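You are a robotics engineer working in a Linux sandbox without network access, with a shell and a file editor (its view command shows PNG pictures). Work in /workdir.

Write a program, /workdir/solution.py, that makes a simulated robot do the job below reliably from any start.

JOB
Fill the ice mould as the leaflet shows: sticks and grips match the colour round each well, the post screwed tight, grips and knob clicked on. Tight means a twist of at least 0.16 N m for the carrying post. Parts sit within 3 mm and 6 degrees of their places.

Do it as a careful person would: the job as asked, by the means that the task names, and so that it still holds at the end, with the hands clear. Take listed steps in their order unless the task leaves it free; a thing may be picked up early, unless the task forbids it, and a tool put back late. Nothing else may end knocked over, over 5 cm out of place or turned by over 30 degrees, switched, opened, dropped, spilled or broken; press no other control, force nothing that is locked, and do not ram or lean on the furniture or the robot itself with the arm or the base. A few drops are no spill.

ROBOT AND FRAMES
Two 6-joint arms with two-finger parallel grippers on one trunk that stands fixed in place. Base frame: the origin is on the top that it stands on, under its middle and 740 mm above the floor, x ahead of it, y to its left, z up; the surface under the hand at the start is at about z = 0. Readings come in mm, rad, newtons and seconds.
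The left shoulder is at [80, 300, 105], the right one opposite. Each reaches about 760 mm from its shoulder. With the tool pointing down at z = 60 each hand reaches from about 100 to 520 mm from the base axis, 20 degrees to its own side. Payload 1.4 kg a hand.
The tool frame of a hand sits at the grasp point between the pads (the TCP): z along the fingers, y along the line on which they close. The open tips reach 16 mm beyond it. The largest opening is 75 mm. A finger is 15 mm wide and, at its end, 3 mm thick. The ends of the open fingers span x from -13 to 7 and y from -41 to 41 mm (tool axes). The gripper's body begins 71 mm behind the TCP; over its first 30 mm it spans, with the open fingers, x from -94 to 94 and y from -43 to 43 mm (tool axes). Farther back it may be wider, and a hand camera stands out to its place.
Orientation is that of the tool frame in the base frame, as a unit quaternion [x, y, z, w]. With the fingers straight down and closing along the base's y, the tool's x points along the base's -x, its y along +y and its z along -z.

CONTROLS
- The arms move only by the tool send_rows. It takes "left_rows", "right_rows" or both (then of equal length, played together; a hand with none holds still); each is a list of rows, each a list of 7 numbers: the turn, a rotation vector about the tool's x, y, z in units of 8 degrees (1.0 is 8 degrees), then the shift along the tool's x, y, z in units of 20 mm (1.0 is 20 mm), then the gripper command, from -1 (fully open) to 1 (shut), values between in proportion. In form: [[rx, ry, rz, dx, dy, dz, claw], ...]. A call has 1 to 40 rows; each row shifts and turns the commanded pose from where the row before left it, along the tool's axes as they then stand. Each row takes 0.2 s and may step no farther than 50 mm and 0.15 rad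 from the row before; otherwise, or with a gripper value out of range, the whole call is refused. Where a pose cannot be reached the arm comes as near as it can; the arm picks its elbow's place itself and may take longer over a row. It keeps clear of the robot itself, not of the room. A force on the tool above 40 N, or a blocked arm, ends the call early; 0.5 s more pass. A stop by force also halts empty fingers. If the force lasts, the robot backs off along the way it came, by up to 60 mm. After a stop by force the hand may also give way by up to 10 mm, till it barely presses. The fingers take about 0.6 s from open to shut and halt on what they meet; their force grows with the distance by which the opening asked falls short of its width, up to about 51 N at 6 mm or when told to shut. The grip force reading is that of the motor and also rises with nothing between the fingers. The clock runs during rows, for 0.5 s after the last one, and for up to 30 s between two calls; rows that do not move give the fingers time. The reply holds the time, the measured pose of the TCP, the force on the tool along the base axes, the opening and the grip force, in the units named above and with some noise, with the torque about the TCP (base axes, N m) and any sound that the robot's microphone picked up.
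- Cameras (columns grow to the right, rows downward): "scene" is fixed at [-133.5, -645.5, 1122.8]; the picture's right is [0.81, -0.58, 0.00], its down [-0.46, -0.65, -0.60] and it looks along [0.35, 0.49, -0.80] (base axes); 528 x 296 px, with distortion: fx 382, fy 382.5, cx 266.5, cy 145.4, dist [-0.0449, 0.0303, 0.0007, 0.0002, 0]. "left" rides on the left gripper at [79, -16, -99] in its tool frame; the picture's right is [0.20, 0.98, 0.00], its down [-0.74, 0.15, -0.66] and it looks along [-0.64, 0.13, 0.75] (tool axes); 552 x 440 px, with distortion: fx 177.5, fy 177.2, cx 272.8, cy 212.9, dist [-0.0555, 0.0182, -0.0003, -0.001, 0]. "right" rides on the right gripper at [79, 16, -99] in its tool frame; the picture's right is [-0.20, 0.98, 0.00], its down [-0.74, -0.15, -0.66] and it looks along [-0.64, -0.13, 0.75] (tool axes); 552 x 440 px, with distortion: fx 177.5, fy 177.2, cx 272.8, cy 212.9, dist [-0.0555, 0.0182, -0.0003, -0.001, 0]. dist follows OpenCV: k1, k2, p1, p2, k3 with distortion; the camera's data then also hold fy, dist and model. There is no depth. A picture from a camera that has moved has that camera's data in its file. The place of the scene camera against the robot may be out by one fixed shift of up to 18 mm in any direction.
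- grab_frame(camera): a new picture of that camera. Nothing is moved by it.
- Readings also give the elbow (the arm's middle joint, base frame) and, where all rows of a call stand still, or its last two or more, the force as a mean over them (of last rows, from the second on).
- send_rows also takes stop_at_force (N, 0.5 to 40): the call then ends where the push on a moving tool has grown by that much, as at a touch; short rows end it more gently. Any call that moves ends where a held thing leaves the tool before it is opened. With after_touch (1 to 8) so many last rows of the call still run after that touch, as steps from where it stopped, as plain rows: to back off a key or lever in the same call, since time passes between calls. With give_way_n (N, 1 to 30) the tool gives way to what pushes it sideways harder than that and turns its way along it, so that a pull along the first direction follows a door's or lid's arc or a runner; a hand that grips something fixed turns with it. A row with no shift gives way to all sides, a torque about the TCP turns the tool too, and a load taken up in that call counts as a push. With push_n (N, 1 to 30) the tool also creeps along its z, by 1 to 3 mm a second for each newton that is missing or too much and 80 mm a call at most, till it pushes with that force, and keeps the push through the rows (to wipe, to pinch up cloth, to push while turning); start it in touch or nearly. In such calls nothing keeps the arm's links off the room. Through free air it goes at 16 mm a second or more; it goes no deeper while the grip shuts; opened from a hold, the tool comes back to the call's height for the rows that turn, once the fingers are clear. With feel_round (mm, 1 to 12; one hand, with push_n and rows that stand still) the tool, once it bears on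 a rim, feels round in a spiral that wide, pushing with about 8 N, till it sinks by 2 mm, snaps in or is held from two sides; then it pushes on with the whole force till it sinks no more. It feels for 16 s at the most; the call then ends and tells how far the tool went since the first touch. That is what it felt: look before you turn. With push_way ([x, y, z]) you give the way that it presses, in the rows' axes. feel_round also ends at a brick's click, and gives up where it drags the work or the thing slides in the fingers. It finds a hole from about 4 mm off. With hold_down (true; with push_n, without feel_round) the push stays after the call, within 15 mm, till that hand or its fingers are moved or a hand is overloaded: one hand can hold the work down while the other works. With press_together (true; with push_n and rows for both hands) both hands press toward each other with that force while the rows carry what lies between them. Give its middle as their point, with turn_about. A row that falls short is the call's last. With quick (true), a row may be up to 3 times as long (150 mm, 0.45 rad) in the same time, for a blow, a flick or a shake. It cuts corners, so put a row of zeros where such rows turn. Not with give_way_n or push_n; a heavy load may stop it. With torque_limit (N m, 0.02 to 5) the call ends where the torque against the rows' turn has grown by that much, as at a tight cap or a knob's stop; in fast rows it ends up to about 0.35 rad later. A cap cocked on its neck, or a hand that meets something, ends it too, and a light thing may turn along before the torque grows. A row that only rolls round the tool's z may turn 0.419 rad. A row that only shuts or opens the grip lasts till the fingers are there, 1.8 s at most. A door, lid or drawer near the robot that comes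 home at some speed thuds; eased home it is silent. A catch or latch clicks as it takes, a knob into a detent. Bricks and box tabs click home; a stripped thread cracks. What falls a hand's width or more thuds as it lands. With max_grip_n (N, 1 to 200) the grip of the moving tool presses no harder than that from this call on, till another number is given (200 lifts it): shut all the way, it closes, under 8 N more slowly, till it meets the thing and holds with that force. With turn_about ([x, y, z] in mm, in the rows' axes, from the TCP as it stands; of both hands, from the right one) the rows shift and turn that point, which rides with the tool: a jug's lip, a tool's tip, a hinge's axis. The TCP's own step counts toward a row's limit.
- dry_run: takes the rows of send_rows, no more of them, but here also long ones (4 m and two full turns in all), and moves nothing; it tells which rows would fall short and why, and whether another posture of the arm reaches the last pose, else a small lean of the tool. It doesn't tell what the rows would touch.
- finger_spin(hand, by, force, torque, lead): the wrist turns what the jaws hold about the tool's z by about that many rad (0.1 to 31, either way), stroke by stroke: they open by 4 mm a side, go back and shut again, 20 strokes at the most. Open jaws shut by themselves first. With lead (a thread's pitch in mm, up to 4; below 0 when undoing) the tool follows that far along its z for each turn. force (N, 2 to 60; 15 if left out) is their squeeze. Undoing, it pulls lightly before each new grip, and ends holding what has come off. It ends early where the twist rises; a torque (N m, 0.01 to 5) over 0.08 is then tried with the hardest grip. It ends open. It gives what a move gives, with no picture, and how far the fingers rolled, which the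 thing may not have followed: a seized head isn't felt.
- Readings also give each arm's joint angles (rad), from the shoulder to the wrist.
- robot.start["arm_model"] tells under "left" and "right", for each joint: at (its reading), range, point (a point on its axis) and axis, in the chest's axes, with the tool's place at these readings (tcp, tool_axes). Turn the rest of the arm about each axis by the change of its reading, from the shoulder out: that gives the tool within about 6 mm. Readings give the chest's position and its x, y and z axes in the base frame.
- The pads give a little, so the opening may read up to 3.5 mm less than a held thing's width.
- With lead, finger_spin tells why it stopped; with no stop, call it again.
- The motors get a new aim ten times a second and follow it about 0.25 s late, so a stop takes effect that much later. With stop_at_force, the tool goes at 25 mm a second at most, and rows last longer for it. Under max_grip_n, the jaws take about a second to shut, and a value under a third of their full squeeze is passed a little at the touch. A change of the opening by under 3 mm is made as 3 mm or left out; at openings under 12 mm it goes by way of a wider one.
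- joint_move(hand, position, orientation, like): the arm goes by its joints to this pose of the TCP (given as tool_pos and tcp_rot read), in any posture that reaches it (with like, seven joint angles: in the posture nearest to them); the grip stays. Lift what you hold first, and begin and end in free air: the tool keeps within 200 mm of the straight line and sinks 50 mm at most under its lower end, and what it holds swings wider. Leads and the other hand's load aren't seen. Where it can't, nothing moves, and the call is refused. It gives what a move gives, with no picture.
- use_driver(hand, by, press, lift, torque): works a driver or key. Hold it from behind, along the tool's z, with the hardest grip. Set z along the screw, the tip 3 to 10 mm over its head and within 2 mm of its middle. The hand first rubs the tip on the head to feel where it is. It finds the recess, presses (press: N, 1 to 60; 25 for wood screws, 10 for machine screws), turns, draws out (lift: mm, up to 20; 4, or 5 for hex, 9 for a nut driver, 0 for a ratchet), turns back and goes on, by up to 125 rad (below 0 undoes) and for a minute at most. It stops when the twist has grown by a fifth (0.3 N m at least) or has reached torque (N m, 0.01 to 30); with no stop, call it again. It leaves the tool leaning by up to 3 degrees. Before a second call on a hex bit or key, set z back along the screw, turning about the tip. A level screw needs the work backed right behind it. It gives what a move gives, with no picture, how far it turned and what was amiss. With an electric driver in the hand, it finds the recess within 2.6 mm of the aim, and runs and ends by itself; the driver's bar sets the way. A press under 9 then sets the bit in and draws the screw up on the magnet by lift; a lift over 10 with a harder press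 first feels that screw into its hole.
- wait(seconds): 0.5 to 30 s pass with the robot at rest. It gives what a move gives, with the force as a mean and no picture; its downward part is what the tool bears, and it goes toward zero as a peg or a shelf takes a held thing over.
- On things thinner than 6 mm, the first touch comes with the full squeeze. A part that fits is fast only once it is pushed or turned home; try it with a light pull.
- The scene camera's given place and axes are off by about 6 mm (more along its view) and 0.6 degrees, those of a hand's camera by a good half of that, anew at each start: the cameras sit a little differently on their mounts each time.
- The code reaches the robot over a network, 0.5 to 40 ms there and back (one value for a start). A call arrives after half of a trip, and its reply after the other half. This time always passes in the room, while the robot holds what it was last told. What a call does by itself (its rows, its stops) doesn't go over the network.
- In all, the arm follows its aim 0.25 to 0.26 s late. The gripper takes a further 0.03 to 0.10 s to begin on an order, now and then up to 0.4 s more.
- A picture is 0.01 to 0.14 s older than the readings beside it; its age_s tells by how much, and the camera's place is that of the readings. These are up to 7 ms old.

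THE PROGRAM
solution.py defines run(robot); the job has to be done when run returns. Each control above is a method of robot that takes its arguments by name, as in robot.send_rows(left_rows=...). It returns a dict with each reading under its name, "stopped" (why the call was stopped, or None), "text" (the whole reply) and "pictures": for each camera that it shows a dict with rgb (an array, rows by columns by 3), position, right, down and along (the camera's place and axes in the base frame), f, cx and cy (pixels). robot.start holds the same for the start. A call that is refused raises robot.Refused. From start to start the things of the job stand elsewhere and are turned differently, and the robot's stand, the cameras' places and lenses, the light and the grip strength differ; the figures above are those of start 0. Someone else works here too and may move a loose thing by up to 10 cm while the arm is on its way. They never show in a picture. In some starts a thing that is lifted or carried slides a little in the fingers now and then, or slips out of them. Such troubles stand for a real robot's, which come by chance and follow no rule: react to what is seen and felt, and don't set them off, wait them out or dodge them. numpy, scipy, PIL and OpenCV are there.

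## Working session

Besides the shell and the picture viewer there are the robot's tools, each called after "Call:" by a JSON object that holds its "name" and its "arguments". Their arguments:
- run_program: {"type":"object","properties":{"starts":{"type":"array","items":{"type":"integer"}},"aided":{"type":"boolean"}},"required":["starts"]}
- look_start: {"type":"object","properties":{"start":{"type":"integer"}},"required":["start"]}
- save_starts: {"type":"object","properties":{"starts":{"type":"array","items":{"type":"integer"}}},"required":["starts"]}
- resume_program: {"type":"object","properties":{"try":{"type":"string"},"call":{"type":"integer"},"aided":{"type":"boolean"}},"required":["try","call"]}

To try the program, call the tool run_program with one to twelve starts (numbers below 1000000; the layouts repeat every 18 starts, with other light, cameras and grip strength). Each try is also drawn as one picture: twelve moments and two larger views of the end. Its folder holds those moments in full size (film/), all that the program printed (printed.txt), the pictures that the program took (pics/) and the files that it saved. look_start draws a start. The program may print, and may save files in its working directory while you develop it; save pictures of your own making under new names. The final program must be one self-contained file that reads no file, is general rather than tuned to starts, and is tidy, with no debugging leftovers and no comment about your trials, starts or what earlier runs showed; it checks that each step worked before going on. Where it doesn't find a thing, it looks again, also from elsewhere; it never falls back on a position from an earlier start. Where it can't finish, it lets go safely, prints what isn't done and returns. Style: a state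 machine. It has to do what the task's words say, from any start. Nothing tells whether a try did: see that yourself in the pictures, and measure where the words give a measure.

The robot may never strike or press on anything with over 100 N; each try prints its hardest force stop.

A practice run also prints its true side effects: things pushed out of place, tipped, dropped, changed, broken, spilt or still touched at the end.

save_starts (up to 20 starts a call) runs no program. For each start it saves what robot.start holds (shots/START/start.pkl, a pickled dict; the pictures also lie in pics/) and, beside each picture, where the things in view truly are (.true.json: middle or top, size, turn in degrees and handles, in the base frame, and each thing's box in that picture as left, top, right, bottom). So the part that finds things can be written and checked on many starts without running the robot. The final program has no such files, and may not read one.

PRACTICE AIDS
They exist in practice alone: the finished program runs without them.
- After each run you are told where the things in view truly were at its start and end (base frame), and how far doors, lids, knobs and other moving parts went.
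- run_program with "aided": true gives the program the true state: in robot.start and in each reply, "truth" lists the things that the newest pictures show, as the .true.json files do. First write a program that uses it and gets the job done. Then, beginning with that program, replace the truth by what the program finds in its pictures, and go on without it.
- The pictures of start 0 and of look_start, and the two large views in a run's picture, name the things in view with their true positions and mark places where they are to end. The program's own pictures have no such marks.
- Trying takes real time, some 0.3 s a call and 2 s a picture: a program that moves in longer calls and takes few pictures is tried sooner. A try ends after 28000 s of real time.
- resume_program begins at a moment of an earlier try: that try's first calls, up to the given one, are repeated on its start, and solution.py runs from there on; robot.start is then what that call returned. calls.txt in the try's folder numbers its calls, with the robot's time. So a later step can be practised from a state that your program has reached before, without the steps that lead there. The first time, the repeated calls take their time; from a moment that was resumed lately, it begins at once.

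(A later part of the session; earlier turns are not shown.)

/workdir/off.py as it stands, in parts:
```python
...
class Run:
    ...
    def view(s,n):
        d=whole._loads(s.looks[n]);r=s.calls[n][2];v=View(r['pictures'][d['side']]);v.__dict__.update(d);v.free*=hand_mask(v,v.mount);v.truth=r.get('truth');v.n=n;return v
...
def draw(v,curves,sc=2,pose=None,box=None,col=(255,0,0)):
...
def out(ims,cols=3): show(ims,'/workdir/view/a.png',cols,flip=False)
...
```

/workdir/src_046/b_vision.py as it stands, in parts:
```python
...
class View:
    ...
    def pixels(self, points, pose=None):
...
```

```bash
cd /workdir && sed -n 80,150p runs/046_start164/log.txt | cut -c1-200; cat off.py; cat show.py; ls runs/046_start164/pics | head -50; ls runs/046_start164/film
```

```text
      #86 jaws (44,) gap 43.8 moved [-0.28  0.33 -0.03] F [-5.2  1.  -4.3] T [-0.04 -0.11  0.01]
#86 t=120 SURVEY 
      orange stick [288.54 187.64   4.87]
      orange stick [349.9   37.98   2.97]
      purple stick [350.42 113.05   3.25]
      purple stick [290.17 112.76   4.08]
      green stick [289.16  37.75   4.75]
      green stick [348.98 188.11   4.42]
      tube [213.73 187.35   4.21]
      tube [214.4  112.29   3.88]
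      tube [214.82  37.23   3.9 ]
      tube [153.39 186.82   4.21]
      tube [154.48  36.68   4.64]
      tube [153.77 111.42   4.92]
      orange grip [ 222.67 -355.42    3.79]
      orange grip [ 158.69 -504.81    3.94]
      purple grip [ 219.06 -507.89    3.15]
      purple grip [ 162.49 -354.15    3.67]
      green grip [ 220.87 -431.31    3.55]
      green grip [ 160.5  -429.6     3.62]
      knob [ 340.51 -479.66    4.17]
#101 t=143 FIND_FALLEN 
      search_fallen 0.37 ('post', array([ 388.29, -457.45,    7.23]), array([ 0.96,  0.26, -0.08]))
FIND_FALLEN: not found: post
#101 t=143 RECOVER 
      #102 follow* err [0.48 0.23 0.29] rot 2 F [-4.8 -1.  -6.2] T [-0.04 -0.16  0.03] gap 43.8
      #103 jaws (44,) gap 43.8 moved [-0.14 -0.   -0.  ] F [-4.3 -0.2 -7.6] T [ 0.01 -0.13  0.  ]
#103 t=156 SURVEY 
      orange stick [288.54 187.64   4.87]
      orange stick [349.9   37.98   2.97]
      purple stick [350.42 113.05   3.25]
      purple stick [290.17 112.76   4.08]
      green stick [289.16  37.75   4.75]
      green stick [348.98 188.11   4.42]
      tube [213.73 187.35   4.21]
      tube [214.4  112.29   3.88]
      tube [214.82  37.23   3.9 ]
      tube [153.39 186.82   4.21]
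      tube [154.48  36.68   4.64]
      tube [153.77 111.42   4.92]
      orange grip [ 222.67 -355.42    3.79]
      orange grip [ 158.69 -504.81    3.94]
      purple grip [ 219.06 -507.89    3.15]
      purple grip [ 162.49 -354.15    3.67]
      green grip [ 220.87 -431.31    3.55]
      green grip [ 160.5  -429.6     3.62]
      knob [ 340.51 -479.66    4.17]
#118 t=177 FIND_FALLEN 
      search_fallen 0.41 ('post', array([ 382.01, -468.18,   20.15]), array([ 0.26,  0.91, -0.32]))
FIND_FALLEN: not found: post
#118 t=177 RECOVER 
      #119 follow* err [0.13 0.07 0.79] rot 4 F [-4.9  1.2 -7.3] T [ 0.   -0.08  0.01] gap 43.8
      #120 jaws (44,) gap 43.8 moved [-0.29  0.1   0.08] F [-5.4  1.3 -6.5] T [-0.06 -0.12  0.01]
#120 t=189 SURVEY 
      fit[review] tube shown 1.00 agreed 0.50 moved [ 3.06 -0.66  0.92]
      orange stick [288.54 187.64   4.87]
      orange stick [349.9   37.98   2.97]
      purple stick [350.42 113.05   3.25]
      purple stick [290.17 112.76   4.08]
      green stick [289.16  37.75   4.75]
      green stick [348.98 188.11   4.42]
      tube [213.73 187.35   4.21]
      tube [214.4  112.29   3.88]
      tube [214.82  37.23   3.9 ]
      tube [153.39 186.82   4.21]
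      tube [154.48  36.68   4.64]
      tube [153.77 111.42   4.92]
      orange grip [ 222.67 -355.42    3.79]
      orange grip [ 158.69 -504.81    3.94]
      purple grip [ 219.06 -507.89    3.15]
      purple grip [ 162.49 -354.15    3.67]
from whole import *
import whole
import pickle,glob,sys,time
from show import show
np.set_printoptions(precision=2,suppress=True,linewidth=200)
class Run:
    def __init__(s,name):
        s.dir=sorted(glob.glob('/workdir/runs/%s/'%name))[0];f=open(s.dir+'rec.pkl','rb');s.calls={};s.looks={};s.states=[];n=None;pend=[]
        while True:
            try: x=pickle.load(f)
            except Exception: break
            if x[0]=='start': s.start=x[2]
            elif x[0]=='note':
                if n is None: n=x[2]['n']
                if x[1]=='look': s.looks[x[2]['n']]=x[2]['data']
                if x[1]=='state': s.states.append(x[2])
            else: n=(n or 0)+1;s.calls[n]=x
    def job(s,n):
        st=[x for x in s.states if x['n']<=n][-1];j=whole._loads(st['job']);j.state=st["state"];j.table.__dict__.setdefault("begun",True);[a.__dict__.setdefault("mishaps",[]) for a in j.arms.values()];return j
    def view(s,n):
        d=whole._loads(s.looks[n]);r=s.calls[n][2];v=View(r['pictures'][d['side']]);v.__dict__.update(d);v.free*=hand_mask(v,v.mount);v.truth=r.get('truth');v.n=n;return v
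    def q(s,n,side): return np.delete(np.array(s.calls[n][2][side+'_joint angles']),2)
    def commands(s,n):
        """joint commands of the rows of call n (valid while never astray)"""
        out=None;cmd={h:forward(h,np.delete(np.array(s.start[h+'_joint angles']),2)) for h in SIDE}
        st=[x for x in s.states if x['n']<n][-1];j=whole._loads(st['job']);cmd={h:a.command for h,a in j.arms.items()}
        for k in range(st['n']+1,n+1):
            name,kw,r=s.calls[k]
            if name=="joint_move": cmd[kw["hand"]]=Pose(kw["position"],Rotation.from_quat(kw["orientation"]).as_matrix())
            if name=='send_rows':
                h='left' if 'left_rows' in kw else 'right';out=[]
                for row in kw[h+'_rows']:
                    cmd[h]=cmd[h]@Pose(np.array(row[3:6])*20,rot(np.radians(8)*np.array(row[:3])));out.append(inverse(h,cmd[h]))
        return h,np.array(out)
def draw(v,curves,sc=2,pose=None,box=None,col=(255,0,0)):
    im=cv2.resize(np.clip(v.rgb,0,255).astype(np.uint8),None,fx=sc,fy=sc,interpolation=cv2.INTER_CUBIC)
    for k,X in enumerate(curves):
        if len(X)==0: continue
        uv=v.pixels(X,pose) if X.shape[-1]==3 else X
        for u in uv:
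            if abs(u).max()<2000: cv2.circle(im,tuple(np.round(((u+.5)*sc-.5)*8).astype(int)),7,[(255,0,0),(0,255,255),(255,255,0),(0,0,255)][k%4] if col is None else col,-1,cv2.LINE_AA,3)
    if box is not None:
        x,y,w,h=[int(b*sc) for b in box];im=np.pad(im,((h,h),(w,w),(0,0)))[y+h-h//2:y+2*h-h//2,x+w-w//2:x+2*w-w//2]
    return im[::-1,::-1].copy()
def rings(b): return np.repeat(b.well(np.arange(6)),40,0)+RING_RADIUS*np.tile(level(np.arange(40)*np.pi/20),(6,1))
def out(ims,cols=3): show(ims,'/workdir/view/a.png',cols,flip=False)
class Done(BaseException): pass
class Replay:
    class Refused(Exception): pass
    def __init__(s,R,n=0,stop=10**9): s.R,s.start,s.n,s.stop=R,R.start,n,stop
    def __getattr__(s,name):
        def call(**kw):
            s.n+=1
            if s.n>s.stop or s.n not in s.R.calls: raise Done
            c=s.R.calls[s.n];assert c[0]==name,(s.n,c[0],name);return c[2]
        return call
def replay(R,n0=0,stop=10**9):
    rb=Replay(R,n0,stop)
    if n0: st=[x for x in R.states if x['n']==n0][0];j=whole._loads(st['job'],rb);s=State[st['state']]
    else: j=Job(rb);s=State.START
    try: j.run(s)
    except Done: pass
    return j
import sys,numpy as np,cv2
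from PIL import Image
def show(files,out,cols=3,sc=1.0,flip=True):
    ims=[]
    for f in files:
        im=np.array(Image.open(f).convert('RGB')) if isinstance(f,str) else f
        if flip and im.shape[0]>300: im=im[::-1,::-1]
        im=cv2.resize(np.ascontiguousarray(im),None,fx=sc,fy=sc,interpolation=cv2.INTER_CUBIC)
        if isinstance(f,str): cv2.putText(im,f.split('/')[-1][:-4],(5,20),0,0.6,(255,0,0),2)
        ims.append(im)
    H=max(i.shape[0] for i in ims);W=max(i.shape[1] for i in ims)
    M=np.zeros((H*((len(ims)+cols-1)//cols),W*cols,3),np.uint8)
    for k,im in enumerate(ims): M[k//cols*H:k//cols*H+im.shape[0],k%cols*W:k%cols*W+im.shape[1]]=im
    Image.fromarray(M).save(out)
if __name__=='__main__': show(sys.argv[3:],'view/a.png',int(sys.argv[1]),float(sys.argv[2]))
def crop(f,x0,y0,w,h,sc):
    im=(np.array(Image.open(f).convert('RGB')) if isinstance(f,str) else f)[::-1,::-1][y0:y0+h,x0:x0+w]
    return cv2.resize(np.ascontiguousarray(im),None,fx=sc,fy=sc,interpolation=cv2.INTER_CUBIC)
000_left.json
000_left.png
000_right.json
000_right.png
000_scene.json
000_scene.png
006_left.json
006_left.png
010_left.json
010_left.png
014_left.json
014_left.png
017_left.json
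017_left.png
021_left.json
021_left.png
024_left.json
024_left.png
028_left.json
028_left.png
031_left.json
031_left.png
035_left.json
035_left.png
038_left.json
038_left.png
045_right.json
045_right.png
048_right.json
048_right.png
052_right.json
052_right.png
055_right.json
055_right.png
059_right.json
059_right.png
062_right.json
062_right.png
066_right.json
066_right.png
069_right.json
069_right.png
073_right.json
073_right.png
076_right.json
076_right.png
081_right.json
081_right.png
083_right.json
083_right.png
00_0s.png
01_18s.png
02_49s.png
03_76s.png
04_99s.png
05_124s.png
06_155s.png
07_202s.png
08_238s.png
09_285s.png
10_357s.png
11_414s.png
```

```bash
cd /workdir && cat > q_164.py <<'E'
from off import *
R=Run('046_start164')
print(sorted(R.looks)[:40])
ims=[]
for n in sorted(R.looks):
    if 66<=n<=100:
        v=R.view(n)
        t=[x for x in (v.truth or []) if 'post' in str(x.get('name',''))]
        print(n,t[:1])
        P=np.array([342,-386,60.])
        c=v.pixels(P[None])[0]
        ims.append(draw(v,[],3,box=(c[0],c[1],150,150)))
out(ims[:12],4)
E
OMP_NUM_THREADS=1 python3 q_164.py | cut -c1-400
```

```text
[5, 8, 11, 14, 17, 20, 23, 26, 29, 32, 37, 40, 43, 46, 49, 52, 55, 58, 61, 64, 68, 70, 78, 84, 89, 92, 95, 98, 101, 106, 109, 112, 115, 118, 125, 128, 131, 134, 137, 140]
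68 [{'name': 'carrying post', 'centre': [345.0, -384.0, 61.0], 'size': [28.0, 28.0, 114.0], 'yaw': -92.0, 'tilt': 0, 'foot_top_z': [4.0, 118.0]}]
70 [{'name': 'carrying post', 'centre': [345.0, -384.0, 61.0], 'size': [28.0, 28.0, 114.0], 'yaw': -92.0, 'tilt': 0, 'foot_top_z': [4.0, 118.0]}]
78 [{'name': 'carrying post', 'centre': [345.0, -393.0, 62.0], 'size': [28.0, 28.0, 114.0], 'yaw': -92.0, 'tilt': 10, 'foot_top_z': [3.0, 120.0]}]
84 [{'name': 'carrying post', 'centre': [345.0, -393.0, 62.0], 'size': [28.0, 28.0, 114.0], 'yaw': -92.0, 'tilt': 10, 'foot_top_z': [3.0, 120.0]}]
89 [{'name': 'carrying post', 'centre': [345.0, -393.0, 62.0], 'size': [28.0, 28.0, 114.0], 'yaw': -92.0, 'tilt': 10, 'foot_top_z': [3.0, 120.0]}]
92 [{'name': 'carrying post', 'centre': [345.0, -393.0, 62.0], 'size': [28.0, 28.0, 114.0], 'yaw': -92.0, 'tilt': 10, 'foot_top_z': [3.0, 120.0]}]
95 [{'name': 'carrying post', 'centre': [345.0, -393.0, 62.0], 'size': [28.0, 28.0, 114.0], 'yaw': -92.0, 'tilt': 10, 'foot_top_z': [3.0, 120.0]}]
98 [{'name': 'carrying post', 'centre': [345.0, -393.0, 62.0], 'size': [28.0, 28.0, 114.0], 'yaw': -92.0, 'tilt': 10, 'foot_top_z': [3.0, 120.0]}]
```

```bash
cd /workdir && cat src/e_arm.py; sed -n 280,350p src/c_parts.py
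```

```text
# ---------------------------------------------------------------- arms

BACKLASH = np.array([0.0034, 0.0012, 0.0005, 0.0006, 0.0028, 0.0014])  # a link trails its motor by this much
RUN_UP = 0.018                                                         # shorter steps stick and slip
STIFFNESS = np.array([80.0, 80, 80, 10, 10, 10]) * 1000                # N mm for each rad
FOLDED = 2.45                                                          # an elbow that brings the wrist near the body
FULL_GRIP = 200


def lag(side, q, ways):
    """How far each joint trails its command when it runs one way (1, -1) or none: its friction grows with its load."""
    tool, points, axes = chain(side, q)
    outward = np.cross(axes[1], UP)
    reach, overhang = (tool.p - points[1]) @ outward, (tool([-44, 0, -110]) - points[3]) @ outward
    friction = np.array([7.8, 2.5 + 0.0625 * reach, 19.7, 19.7 + 0.066 * abs(overhang), 17.9, 15.7])
    return (ways * friction + [0.6, 1.3 - 0.016 * reach, -2.4, 2 - 0.074 * overhang, 0, 0.9]) / 1000


def as_row(step):
    return [*(np.degrees(rotvec(step.R)) / 8).tolist(), *(step.p / 20).tolist()]


class Arm:
    """One arm. Poses are true ones: the motors' readings corrected by a calibration."""

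    def __init__(self, robot, side):
        self.robot, self.side, self.foot = robot, side, np.array([60.0, 300.0 * SIDE[side], 0.0])
        self.offsets, self.backlash, self.play = np.zeros(6), BACKLASH.copy(), np.zeros(6)
        self.base = STILL
        self.trim = np.zeros((3, 6))   # added to the lag, for each way that a joint may run
        self.opening, self.load, self.sounds = FULL_GAP, None, ""
        self.mishaps = []              # the hand's poses when something went wrong
        self.read(robot.start)
        self.command = forward(side, self.q)
        self.first_view = self.view = View(robot.start["pictures"][side])
        self.mount = self.given_mount = self.command.inverse() @ self.view.pose

    def read(self, reply):
        side = self.side
        q = np.delete(np.array(reply[side + "_joint angles"], float), 2)
        tool = forward(side, q).p
        slopes = jacobian(side, q, tool)[:3]
        self.q = q + slopes.T @ np.linalg.solve(slopes @ slopes.T + 200 ** 2 * np.eye(3), reply[side + "_tool_pos"] - tool)
        self.gap = reply[side + "_finger_gap"]
        self.force, self.torque = np.array(reply[side + "_contact_force"]), np.array(reply[side + "_torque"])
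        self.sounds += str(reply.get("heard") or "")

    def at(self):
        """Where the links are, in terms of motor angles without backlash."""
        return self.q - self.backlash * self.play

    def pose(self, q=None):
        return self.base @ forward(self.side, (self.at() if q is None else q) + self.offsets)

    def joints(self, pose):
        q = inverse(self.side, self.base.inverse() @ pose)
        return None if q is None else q - self.offsets

    def bearing(self, point):
        return np.arctan2(point[1] - self.foot[1], point[0] - self.foot[0])

    def shape(self):
        """Points all over the hand and its load, in the tool's frame."""
        hand = hand_points(self.side, max(self.gap, self.opening))
        return np.vstack([hand, self.load.surface()]) if self.load else hand

    def look(self):
        view = self.view = View(self.robot.grab_frame(camera=self.side)["pictures"][self.side])
        view.q, view.play, view.gap = self.q, self.play, self.gap
        view.pose = self.pose() @ self.mount
        view.free *= hand_mask(view, self.mount)
        return view

    def send(self, commands):
        """Plays joint commands, one a row."""
        poses, q = [self.command], inverse(self.side, self.command)
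        q = self.q if q is None else q
        for goal in commands:
            goal = np.clip(goal, JOINT_MIN - [0, 0, 0.06, 0, 0, 0], JOINT_MAX - 0.003)
            whole = poses[-1].inverse() @ forward(self.side, goal)
            pieces = int(max(norm(whole.p) / 46, norm(rotvec(whole.R)) / 0.14)) + 1
            poses += [forward(self.side, q + (goal - q) * piece / pieces) for piece in range(1, pieces + 1)]
            q = goal
        for first in range(1, len(poses), 40):
            self.play_rows(poses[first:first + 40])

    def play_rows(self, poses, **options):
        claw = float(1 - 2 * self.opening / FULL_GAP)
        rows = [[*as_row(before.inverse() @ after), claw] for before, after in zip([self.command, *poses], poses)]
        reply = self.robot.send_rows(**{self.side + "_rows": rows}, **options)
        self.read(reply)
        self.command = poses[-1]
        if "short by 0.0 mm" in reply["text"] and not reply["stopped"]:   # the robot has only given up some of the turn
            self.command = Pose(self.command.p, forward(self.side, self.q).R)
        elif reply["stopped"] or "short by" in reply["text"]:
            self.command = forward(self.side, self.q)
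            raise Trouble("the %s arm was held up: %s" % (self.side, reply["stopped"] or "out of reach"))

    def allows(self, pose):
        """Whether the robot lets the hand come down to a pose, as it keeps a wide berth of its own body."""
        hand = pose(hand_points(self.side, FULL_GAP))
        foot = min((self.foot, self.foot * [1, -1, 1]), key=lambda foot: norm(foot - pose.p))
        if norm((hand - foot)[:, :2]).min() > 105 and self.joints(pose)[2] < FOLDED:
            return True
        outward, rows, before = unit((pose.p - foot) * [1, 1, 0]), [], self.command
        for shift in (70 * outward + 80 * UP, 45 * UP - 8 * outward, -4 * UP - 8 * outward):
            after = forward(self.side, self.joints(pose)).shifted(shift)
            rows.append([*as_row(before.inverse() @ after), -0.3])
            before = after
        return not re.search(r"fall short: row [\d, ]*[23]", self.robot.dry_run(**{self.side + "_rows": rows})["text"])

    def doubt(self, pose):
        """How often something has gone wrong with the hand at about this pose, or over it."""
        return sum(norm((pose.p - other.p) * [1, 1, 0.3]) < 28 and norm(rotvec(pose.R @ other.R.T)) < 0.2
                   for other in self.mishaps)

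    def ways(self, path):
        """Which way each joint has to be urged at each point of a path."""
        path = np.vstack([self.at(), path])
        ways = np.zeros((len(path) - 1, 6), int)
        for j in range(6):
            at, way = path[0, j], 0
            for k in range(1, len(path)):
                ahead = path[k:, j] - at
                far = np.flatnonzero(abs(ahead) > 0.0015)
                if len(far) and ahead[0] * ahead[far[0]] >= 0:
                    way = int(np.sign(ahead[far[0]]))
                if way * ahead[0] > 0:
                    at = path[k, j]
                ways[k - 1, j] = way
        return ways

    def lead(self, q, force):
        """How far the joints' commands have to run ahead for the tool to push upward with a force."""
        return force * jacobian(self.side, q, forward(self.side, q).p)[2] / STIFFNESS

    def follow(self, path, free=True):
        """Moves through joint positions, one a row, leading each joint by its friction and backlash.

        A move through free air also trims the lead for the next ones."""
        self.feel_load()
        path, start = np.array(path), self.q
        ways = self.ways(path)
        motors = path + self.backlash * np.where(ways == 0, self.play, ways)
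        lift = WEIGHTS.get(self.load.kind, 0.0) if self.load else 0.0
        commands = [q + lag(self.side, q, way) + self.trim[way, range(6)] + self.lead(q, lift) for q, way in zip(motors, ways)]
        self.send([*commands, commands[-1]])
        self.feel_load()
        if free and abs(motors[-1] - self.q).max() > 0.08:
            raise Trouble("the %s arm didn't get to its place" % self.side)
        trail, play = np.vstack([start, motors]), self.play.copy()
        for j, way in enumerate(ways[-1]):
            other = np.flatnonzero(ways[:, j] == -way) if way else []
            turn = other[-1] + 1 if len(other) else 0
            run = self.q[j] - trail[turn, j]
            play[j] = np.clip((-way if turn else play[j]) + run / self.backlash[j], -1, 1)
            if free and min(way * run, way * (motors[-1, j] - trail[turn, j])) > 0.012:
                self.trim[way, j] = np.clip(self.trim[way, j] + 0.4 * (motors[-1, j] - self.q[j]), -0.01, 0.01)
        self.play = play

    def line(self, start, end, step=8.0):
        """Joint positions along a straight line between two poses."""
        count = int(max(norm(end.p - start.p), 280 * norm(rotvec(end.R @ start.R.T))) / step) + 1
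        path = [self.joints(start.toward(end, share)) for share in np.arange(1, count + 1) / count]
        if min(map(joint_room, path)) < -0.01:
            raise Trouble("a pose is out of the %s arm's reach" % self.side)
        return path

    def paced(self, corners, speed=36.0, finish=3.0):
        """A joint position for each row along a joint path, easing off at both ends."""
        corners = np.vstack([self.at(), corners])
        tips = np.array([forward(self.side, q).p for q in corners])
        lengths = np.maximum(norm(np.diff(tips, axis=0)), 280 * abs(np.diff(corners, axis=0)).max(1)) + 1e-3
        marks = np.r_[0, np.cumsum(lengths)]
        left, size, stops = marks[-1], finish, []
        while left > 0.3 * size or not stops:
            stops.append(left)
            left -= size
            size = min(speed, size * 1.8, max(0.6 * left, min(speed, 12.0)))
        return np.stack([np.interp(stops[::-1], marks, corners[:, j]) for j in range(6)], 1)

    def move(self, *poses, speed=36.0, finish=3.0, free=True):
        poses = [self.pose(), *poses]
        self.follow(self.paced([q for a, b in zip(poses, poses[1:]) for q in self.line(a, b)], speed, finish), free)

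    def rise(self, height):
        """Goes straight up by this much, or as far as the arm can; with a load that is fast, it comes back and tells so."""
        pose, path = self.pose(), []
        for lift in np.linspace(0, height, int(height / 6) + 2)[1:]:
            q = self.joints(pose.shifted(lift * UP))
            if joint_room(q) < min(0.03, joint_room(self.at())):
                break
            path.append(q)
        if path:
            self.follow(self.paced(path, finish=10.0), free=False)
            if self.load and self.pose(path[-1]).p[2] - self.pose().p[2] > 11:
                self.move(pose, free=False)
                return False
        return True

    def run_up(self, pose, point):
        """Joint positions a little above a pose, from which every joint has a fair step to make."""
        goal = self.joints(pose)
        steps = np.maximum(abs(self.line(pose, pose.shifted(8 * UP))[-1] - goal), RUN_UP)
        steps = steps * (2 * np.array(list(np.ndindex(*[2] * 6))) - 1)
        astray = sum(norm(steps @ jacobian(self.side, goal, p)[:3].T - 8 * UP) for p in (pose.p, pose(point)))
        return goal + steps[astray.argmin()]

    def arrive(self, pose, point):
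        """Comes down to a pose so that a point of the tool is right over its place."""
        goal, above = self.line(pose, pose)[-1], self.run_up(pose, point)
        self.follow([*self.paced([*self.line(self.pose(), self.pose(above))[:-1], above], finish=12.0), above, goal])

    def rock(self, pose, point, heading):
        """Rocks the hand at a pose about a level line through a point."""
        path = [self.joints(pose.turned(angle * level(heading), point)) for angle in (0.03, 0.06, 0, -0.06, -0.03, 0)]
        self.follow([q for q in path if joint_room(q) > -0.01], free=False)

    def press(self, q, forces):
        """Pushes straight down from joint positions with these forces, one a row."""
        leads = [self.lead(q, -force) for force in forces]
        self.send([q + lead + lag(self.side, q, np.tanh(lead / 0.01)) for lead in [*leads, leads[-1]]])

    def jaws(self, opening, force=FULL_GRIP):
        self.opening = opening
        self.play_rows([self.command], max_grip_n=force)

    def holds(self):
        return bool(slides(self.load, self.gap))

    def feel_load(self):
        if self.load and not self.holds():
            raise Trouble("the %s has left the fingers" % self.load)

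    def heard_click(self):
        return "snap" in self.sounds or "click" in self.sounds

    def resync(self):
        """The robot's commanded pose drifts from the sum of the rows; a move by the joints sets it anew."""
        here = forward(self.side, self.q)
        with suppress(self.robot.Refused):
            self.read(self.robot.joint_move(hand=self.side, position=here.p.tolist(), like=np.insert(self.q, 2, 0).tolist(),
                                            orientation=Rotation.from_matrix(here.R).as_quat().tolist()))
            self.command, self.trim = here, np.zeros((3, 6))

    def calibrate(self, sightings, fingers):
        """Fits joint offsets, backlash, the base's tilt and the camera's mount to pictures of the block.

        sightings holds (view, the camera's pose in the block's frame). Gives the block and each one's misfit."""
        mount_error, information = fingers
        mount_root = np.linalg.cholesky(np.linalg.inv(np.linalg.inv(information) + np.diag([0.3] * 3 + [1e-6] * 3))).T
        first = Block.at(self.pose(sightings[0][0].q) @ self.mount @ sightings[0][1].inverse())
        guess = np.r_[np.zeros(6), BACKLASH, 0, -0.008, 0, mount_error, first.centre[:2], first.turn]
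        spread = np.r_[1e-4, [0.05] * 5, [0.0008] * 6, 0.01, 0.01, 4]

        def unpack(x):
            self.offsets, self.backlash = x[:6], np.maximum(x[6:12], 3e-4)
            self.base = Pose([0, 0, x[14]], np.eye(3)).turned([x[12], x[13], 0], self.foot)
            self.mount = remount(self.given_mount, x[15:21])
            return Block(*x[21:])

        def misfit(x):
            frame, errors = unpack(x).frame(), [(x - guess)[:15] / spread, mount_root @ (x - guess)[15:21]]
            for view, camera in sightings:
                seen = self.pose(view.q - x[6:12] * view.play) @ self.mount @ camera.inverse()
                errors += [(seen.p - frame.p) / 0.35, rotvec(seen.R @ frame.R.T) / 0.0013]
            return np.concatenate(errors)

        fit = least_squares(misfit, guess, x_scale=np.r_[spread, [1] * 3, [0.004] * 3, 5, 5, 0.02], loss="soft_l1", f_scale=2.5)
        return unpack(fit.x), 0.35 * norm(fit.fun[21:].reshape(-1, 6)[:, :3])


    heights = np.linspace(low, high, 4)

    def mean(image, places):
        a, b, z = np.array(places).T[:, :, None]
        at = view.pixels(feet[:, None] + a * u + b * v + z * UP)
        seen = view.sees(at)
        return (view.sample(image, at) * seen).sum(1) / (seen.sum(1) + 1e-6), seen.mean(1)

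    r, out, like = 0.65 * radius, radius + 5, likeness(view.rgb, kind, colour)
    inside, seen = mean(like, [(0, b, z) for b in (-r, r) for z in heights] + [(r, 0, low), (-r, 0, high), (0, 0, high)])
    behind = [(-out, 0, high), (-0.7 * out, 0.7 * out, high), (-0.7 * out, -0.7 * out, high)]
    outside, _ = mean(like, [(0, b, z) for b in (-out, out) for z in heights] + behind + [(out, 0, -2)] * 2)
    score = inside - outside
    if kind == "post":
        shade = np.log(view.rgb.mean(2) + 10)
        shaft, beside = ([(0, b, z) for b in (-w, w) for z in (20, 35, 50, 65)] for w in (6, 16))
        score = 0.6 * score + np.clip(mean(shade, beside)[0] - mean(shade, shaft)[0], -0.3, 0.3)
    return score, (seen > 0.3) * seen ** 2


def steep(view, feet):
    """Whether the camera looks down on these places steeply enough to tell things apart."""
    toward = view.pose.p - feet
    return (toward[..., 2] > 0.62 * norm(toward)) & view.sees(view.pixels(feet + 25 * UP))


def search_parts(views, kind, colour, count, known, feet):
    """Up to so many parts of one kind that stand on any of these places, apart from the known ones."""
    total, weight = np.zeros(len(feet)), np.zeros(len(feet))
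    for view in views:
        near = np.flatnonzero(steep(view, feet))
        score, counts = standout(view, kind, colour, feet[near])
        total[near] += score * counts
        weight[near] += counts
    score, found = total / (weight + 0.6), []
    for part in known:
        score[norm((feet - part.foot)[:, :2]) < part.radius + 8] = 0
    for _ in range(count + 14):
        best = score.argmax()
        if len(found) == count or score[best] < 0.12:
            break
        fits = [Fit(view, Part(kind, colour, feet[best]), standing(4, 1.5), [*known, *found], COLLAR.get(kind, -1), (7, 5, 3, 2))
                for view in views if steep(view, feet[best])]
        weights = np.array([fit.shown ** 3 / norm(fit.covariance.diagonal()) ** 0.25 for fit in fits]) + 1e-9
        agreed = weights @ [fit.agreed for fit in fits] / weights.sum() if fits else 0.0
        good = agreed > (0.55 if colour else 0.66) and max(fit.shown for fit in fits) > 0.6
        score[norm(feet - feet[best]) < (32 if good else 14)] = 0
        if good:
            weights *= [fit.agreed ** 4 for fit in fits]
            found.append(Part(kind, colour, weights @ [fit.part.foot for fit in fits] / weights.sum()))
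    return found


def fallen_guesses(view, kind, colour, known, places):
    """The few ways of lying on one of these places in which a part would stand out best in the picture."""
    model, like = Part(kind, colour, np.zeros(3)), likeness(view.rgb, kind, colour)
    middles = places + 0.85 * model.radius * UP
    at = view.pixels(middles)
    middles = middles[steep(view, middles) & view.shows(middles, at, known, 3.0) & (view.sample(like, at) > 0.2)]
    axes, heights = level(np.arange(36) * np.pi / 18), np.linspace(0.1, 0.9, 7) * model.height
    radii = np.array([next(radius for radius, _, high in model.shape if height < high) for height in heights])[:, None]
    score, guesses = np.zeros((len(middles), len(axes))), []
    for k, axis in enumerate(axes):
        centres = middles[:, None] + (heights - model.height / 2)[:, None] * axis
        aside = unit(np.cross(axis, view.pose.p - middles))[:, None]
        for way in (aside, -aside):
            inside, outside = view.pixels(centres + way * radii / 2), view.pixels(centres + way * (radii + 5))
            contrast = np.minimum(norm(view.sample(view.rgb, inside) - view.sample(view.rgb, outside)) / 40, 1)
            score[:, k] += (contrast * view.sample(like, inside) * view.sees(outside)).mean(1)
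    while len(guesses) < 16 and score.max(initial=0) > 0.4:
        m, k = np.unravel_index(score.argmax(), score.shape)
```

View /workdir/view/a.png

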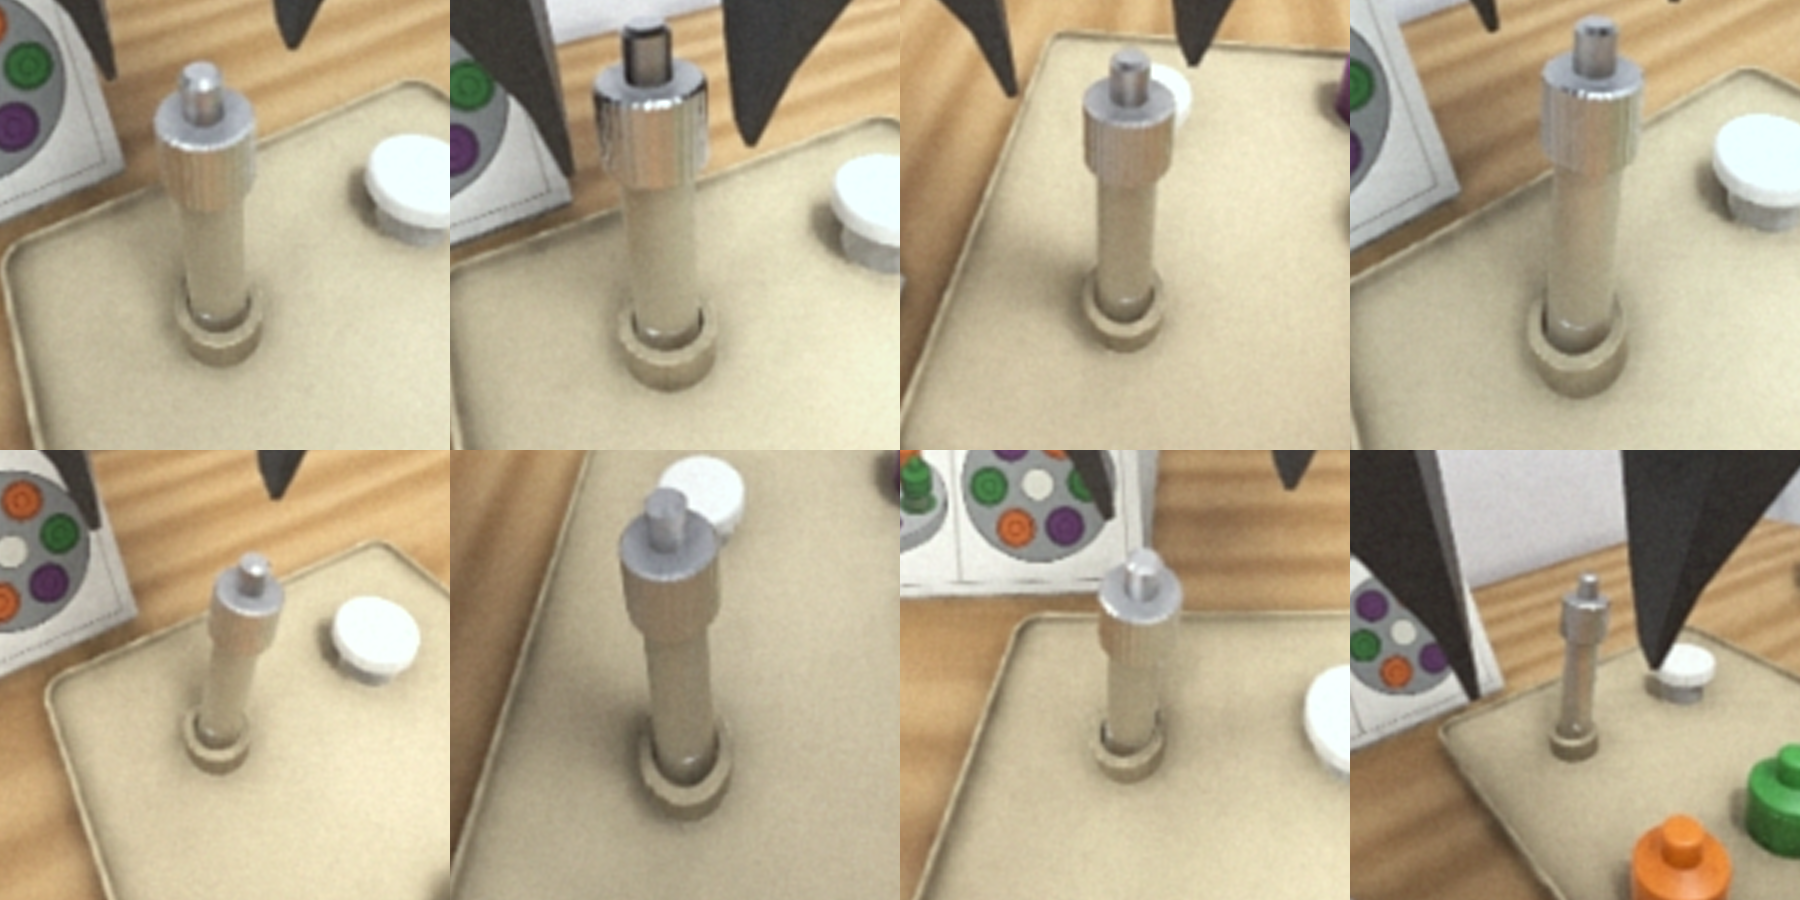

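```bash
cd /workdir && cat > q_164b.py <<'E'
from off import *
R=Run('046_start164')
for n in range(66,79):
    name,kw,r=R.calls[n]
    t=[x for x in (r.get('truth') or []) if 'post' in str(x.get('name',''))]
    rows=kw.get('right_rows')
    print(n,name,len(rows) if rows else '',{k:v for k,v in kw.items() if 'rows' not in k and k!='like'},'pos',np.round(r['right_tool_pos'],1),'gap',r['right_finger_gap'],'ff',r['right_finger_force'],'F',r['right_contact_force'],r['stopped'],r.get('heard'),[(x['centre'],x['tilt']) for x in t])
    if rows and n in (71,72,73): print(np.round(rows,2))
print(R.calls[72][2]['text'])
E
OMP_NUM_THREADS=1 python3 q_164b.py | cut -c1-420; grep -l "left the tool" runs/04[0-6]_*/printed.txt; grep -h -B1 -A1 "left the tool" runs/04[0-6]_*/printed.txt | cut -c1-120 | sort | uniq -c
```

```text
66 joint_move  {'hand': 'right', 'position': [227.61033172733474, -317.8141548041561, 171.35852898759944], 'orientation': [0.2974072227360555, 0.949207427889811, -0.026451383813545858, 0.09926997027089328]} pos [ 227.8 -317.8  171.4] gap 75.0 ff 0.0 F [0.3, 0.0, -0.2] None None [([345.0, -384.0, 61.0], 0)]
67 send_rows 9 {} pos [ 343.7 -382.6  135.7] gap 44.0 ff 0.1 F [-5.9, 3.8, -3.8] None None [([345.0, -384.0, 61.0], 0)]
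runs/041_start138/printed.txt
runs/046_start146/printed.txt
      1 --
      3 PICK: the right arm was held up: stopped in row 5 (right hand): the held thing left the tool; the commanded pose is now 
      1 RELEASE: the right arm was held up: out of reach
      1 The mould is filled.Traceback (most recent call last):
  File "/workdir/q_164b.py", line 7, in <module>
    print(n,name,len(rows) if rows else '',{k:v for k,v in kw.items() if 'rows' not in k and k!='like'},'pos',np.round(r['right_tool_pos'],1),'gap',r['right_finger_gap'],'ff',r['right_finger_force'],'F',r['right_contact_force'],r['stopped'],r.get('heard'),[(x['centre'],x['tilt']) for x in t])
                                                                                                                       ~^^^^^^^^^^^^^^^^^^
KeyError: 'right_tool_pos'
```

```bash
cd /workdir && cat > q_164b.py <<'E'
from off import *
def dump(run,a,b):
  R=Run(run)
  for n in range(a,b):
    name,kw,r=R.calls[n]
    if 'right_tool_pos' not in r: continue
    t=[x for x in (r.get('truth') or []) if 'post' in str(x.get('name',''))]
    rows=kw.get('right_rows')
    print(n,name,len(rows) if rows else '','pos',np.round(r['right_tool_pos'],1),'gap',r['right_finger_gap'],'ff',r['right_finger_force'],'F',r['right_contact_force'],(r['stopped'] or '')[:30],r.get('heard'),[(x['centre'],x['tilt']) for x in t])
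dump('046_start164',67,79)
E
OMP_NUM_THREADS=1 python3 q_164b.py | cut -c1-220; grep -A12 "left the tool" runs/046_start146/log.txt | cut -c1-170 | head -70;  grep -B3 -A12 "left the tool" runs/041_start138/printed.txt | cut -c1-170 | head
```

```text
67 send_rows 9 pos [ 343.7 -382.6  135.7] gap 44.0 ff 0.1 F [-5.9, 3.8, -3.8]  None [([345.0, -384.0, 61.0], 0)]
69 send_rows 6 pos [ 342.1 -382.3   95.5] gap 44.0 ff 0.1 F [-0.1, 0.0, 3.0]  None [([345.0, -384.0, 61.0], 0)]
71 send_rows 1 pos [ 342.1 -382.5   95.4] gap 27.0 ff 52.9 F [-1.6, 1.1, 4.5]  None [([345.0, -385.0, 61.0], 1)]
72 send_rows 5 pos [ 344.3 -383.2  139.2] gap 10.9 ff 52.9 F [-0.2, 0.3, -0.4] stopped in row 5 (right hand): None [([345.0, -383.0, 75.0], 2)]
73 send_rows 2 pos [ 345.9 -383.5  138.9] gap 10.8 ff 53.5 F [3.8, -1.5, 6.4]  None [([345.0, -383.0, 75.0], 2)]
74 send_rows 1 pos [ 345.8 -383.3  139. ] gap 43.8 ff 0.0 F [-1.0, 0.3, -0.7]  None [([345.0, -393.0, 62.0], 10)]
75 send_rows 5 pos [ 346.2 -383.7  185.5] gap 43.8 ff 0.1 F [-5.8, 2.7, -4.7]  None [([345.0, -393.0, 62.0], 10)]
76 joint_move  pos [ 346.  -383.3  184.9] gap 43.8 ff 0.0 F [-1.0, 0.4, -1.9]  None [([345.0, -393.0, 62.0], 10)]
77 send_rows 14 pos [ 351.  -384.9  139.1] gap 43.8 ff 0.1 F [-6.5, 2.1, -4.2]  None [([345.0, -393.0, 62.0], 10)]
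   #72 send_rows: stopped in row 5 (right hand): the held thing left the tool; the commanded pose is now the measured one ['stopped in row 5 (right hand): the held thing 
PICK: the right arm was held up: stopped in row 5 (right hand): the held thing left the tool; the commanded pose is now the measured one
#72 t=106 RECOVER 
      #73 follow* err [1.29 0.21 0.24] rot 4 F [-5.7  1.7 -6. ] T [-0.08 -0.12  0.01] gap 0.0
      #74 jaws (40,) gap 40.1 moved [-0.28  0.17  0.1 ] F [-5.7  1.3 -5.3] T [ 0.   -0.09  0.02]
#74 t=109 SURVEY 
      orange stick [290.78 187.1    4.23]
      orange stick [349.25  37.75   5.28]
      purple stick [290.96 111.48   4.31]
      purple stick [351.5  112.     3.54]
      green stick [290.71  36.83   4.79]
      green stick [350.27 187.15   4.74]
      tube [216.66  35.06   2.39]
      tube [215.14 186.84   3.82]
--
   #87 send_rows: stopped in row 5 (right hand): the held thing left the tool; the commanded pose is now the measured one ['stopped in row 5 (right hand): the held thing 
PICK: the right arm was held up: stopped in row 5 (right hand): the held thing left the tool; the commanded pose is now the measured one
#87 t=125 RECOVER 
      #88 follow* err [ 0.54 -0.02  1.64] rot 6 F [-6.1  2.4 -5.9] T [-0.01 -0.11 -0.04] gap 0.0
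      #89 jaws (40,) gap 40.1 moved [-0.33  0.03 -0.01] F [-6.   2.8 -5.7] T [-0.06 -0.09  0.01]
#89 t=127 SURVEY 
      orange stick [290.78 187.1    4.23]
      orange stick [349.25  37.75   5.28]
      purple stick [290.96 111.48   4.31]
      purple stick [351.5  112.     3.54]
      green stick [290.71  36.83   4.79]
      green stick [350.27 187.15   4.74]
      tube [216.66  35.06   2.39]
      tube [215.14 186.84   3.82]
PICK: the right arm was held up: stopped in row 5 (right hand): the held thing left the tool; the commanded pose is now the measured one
The mould is filled.
```

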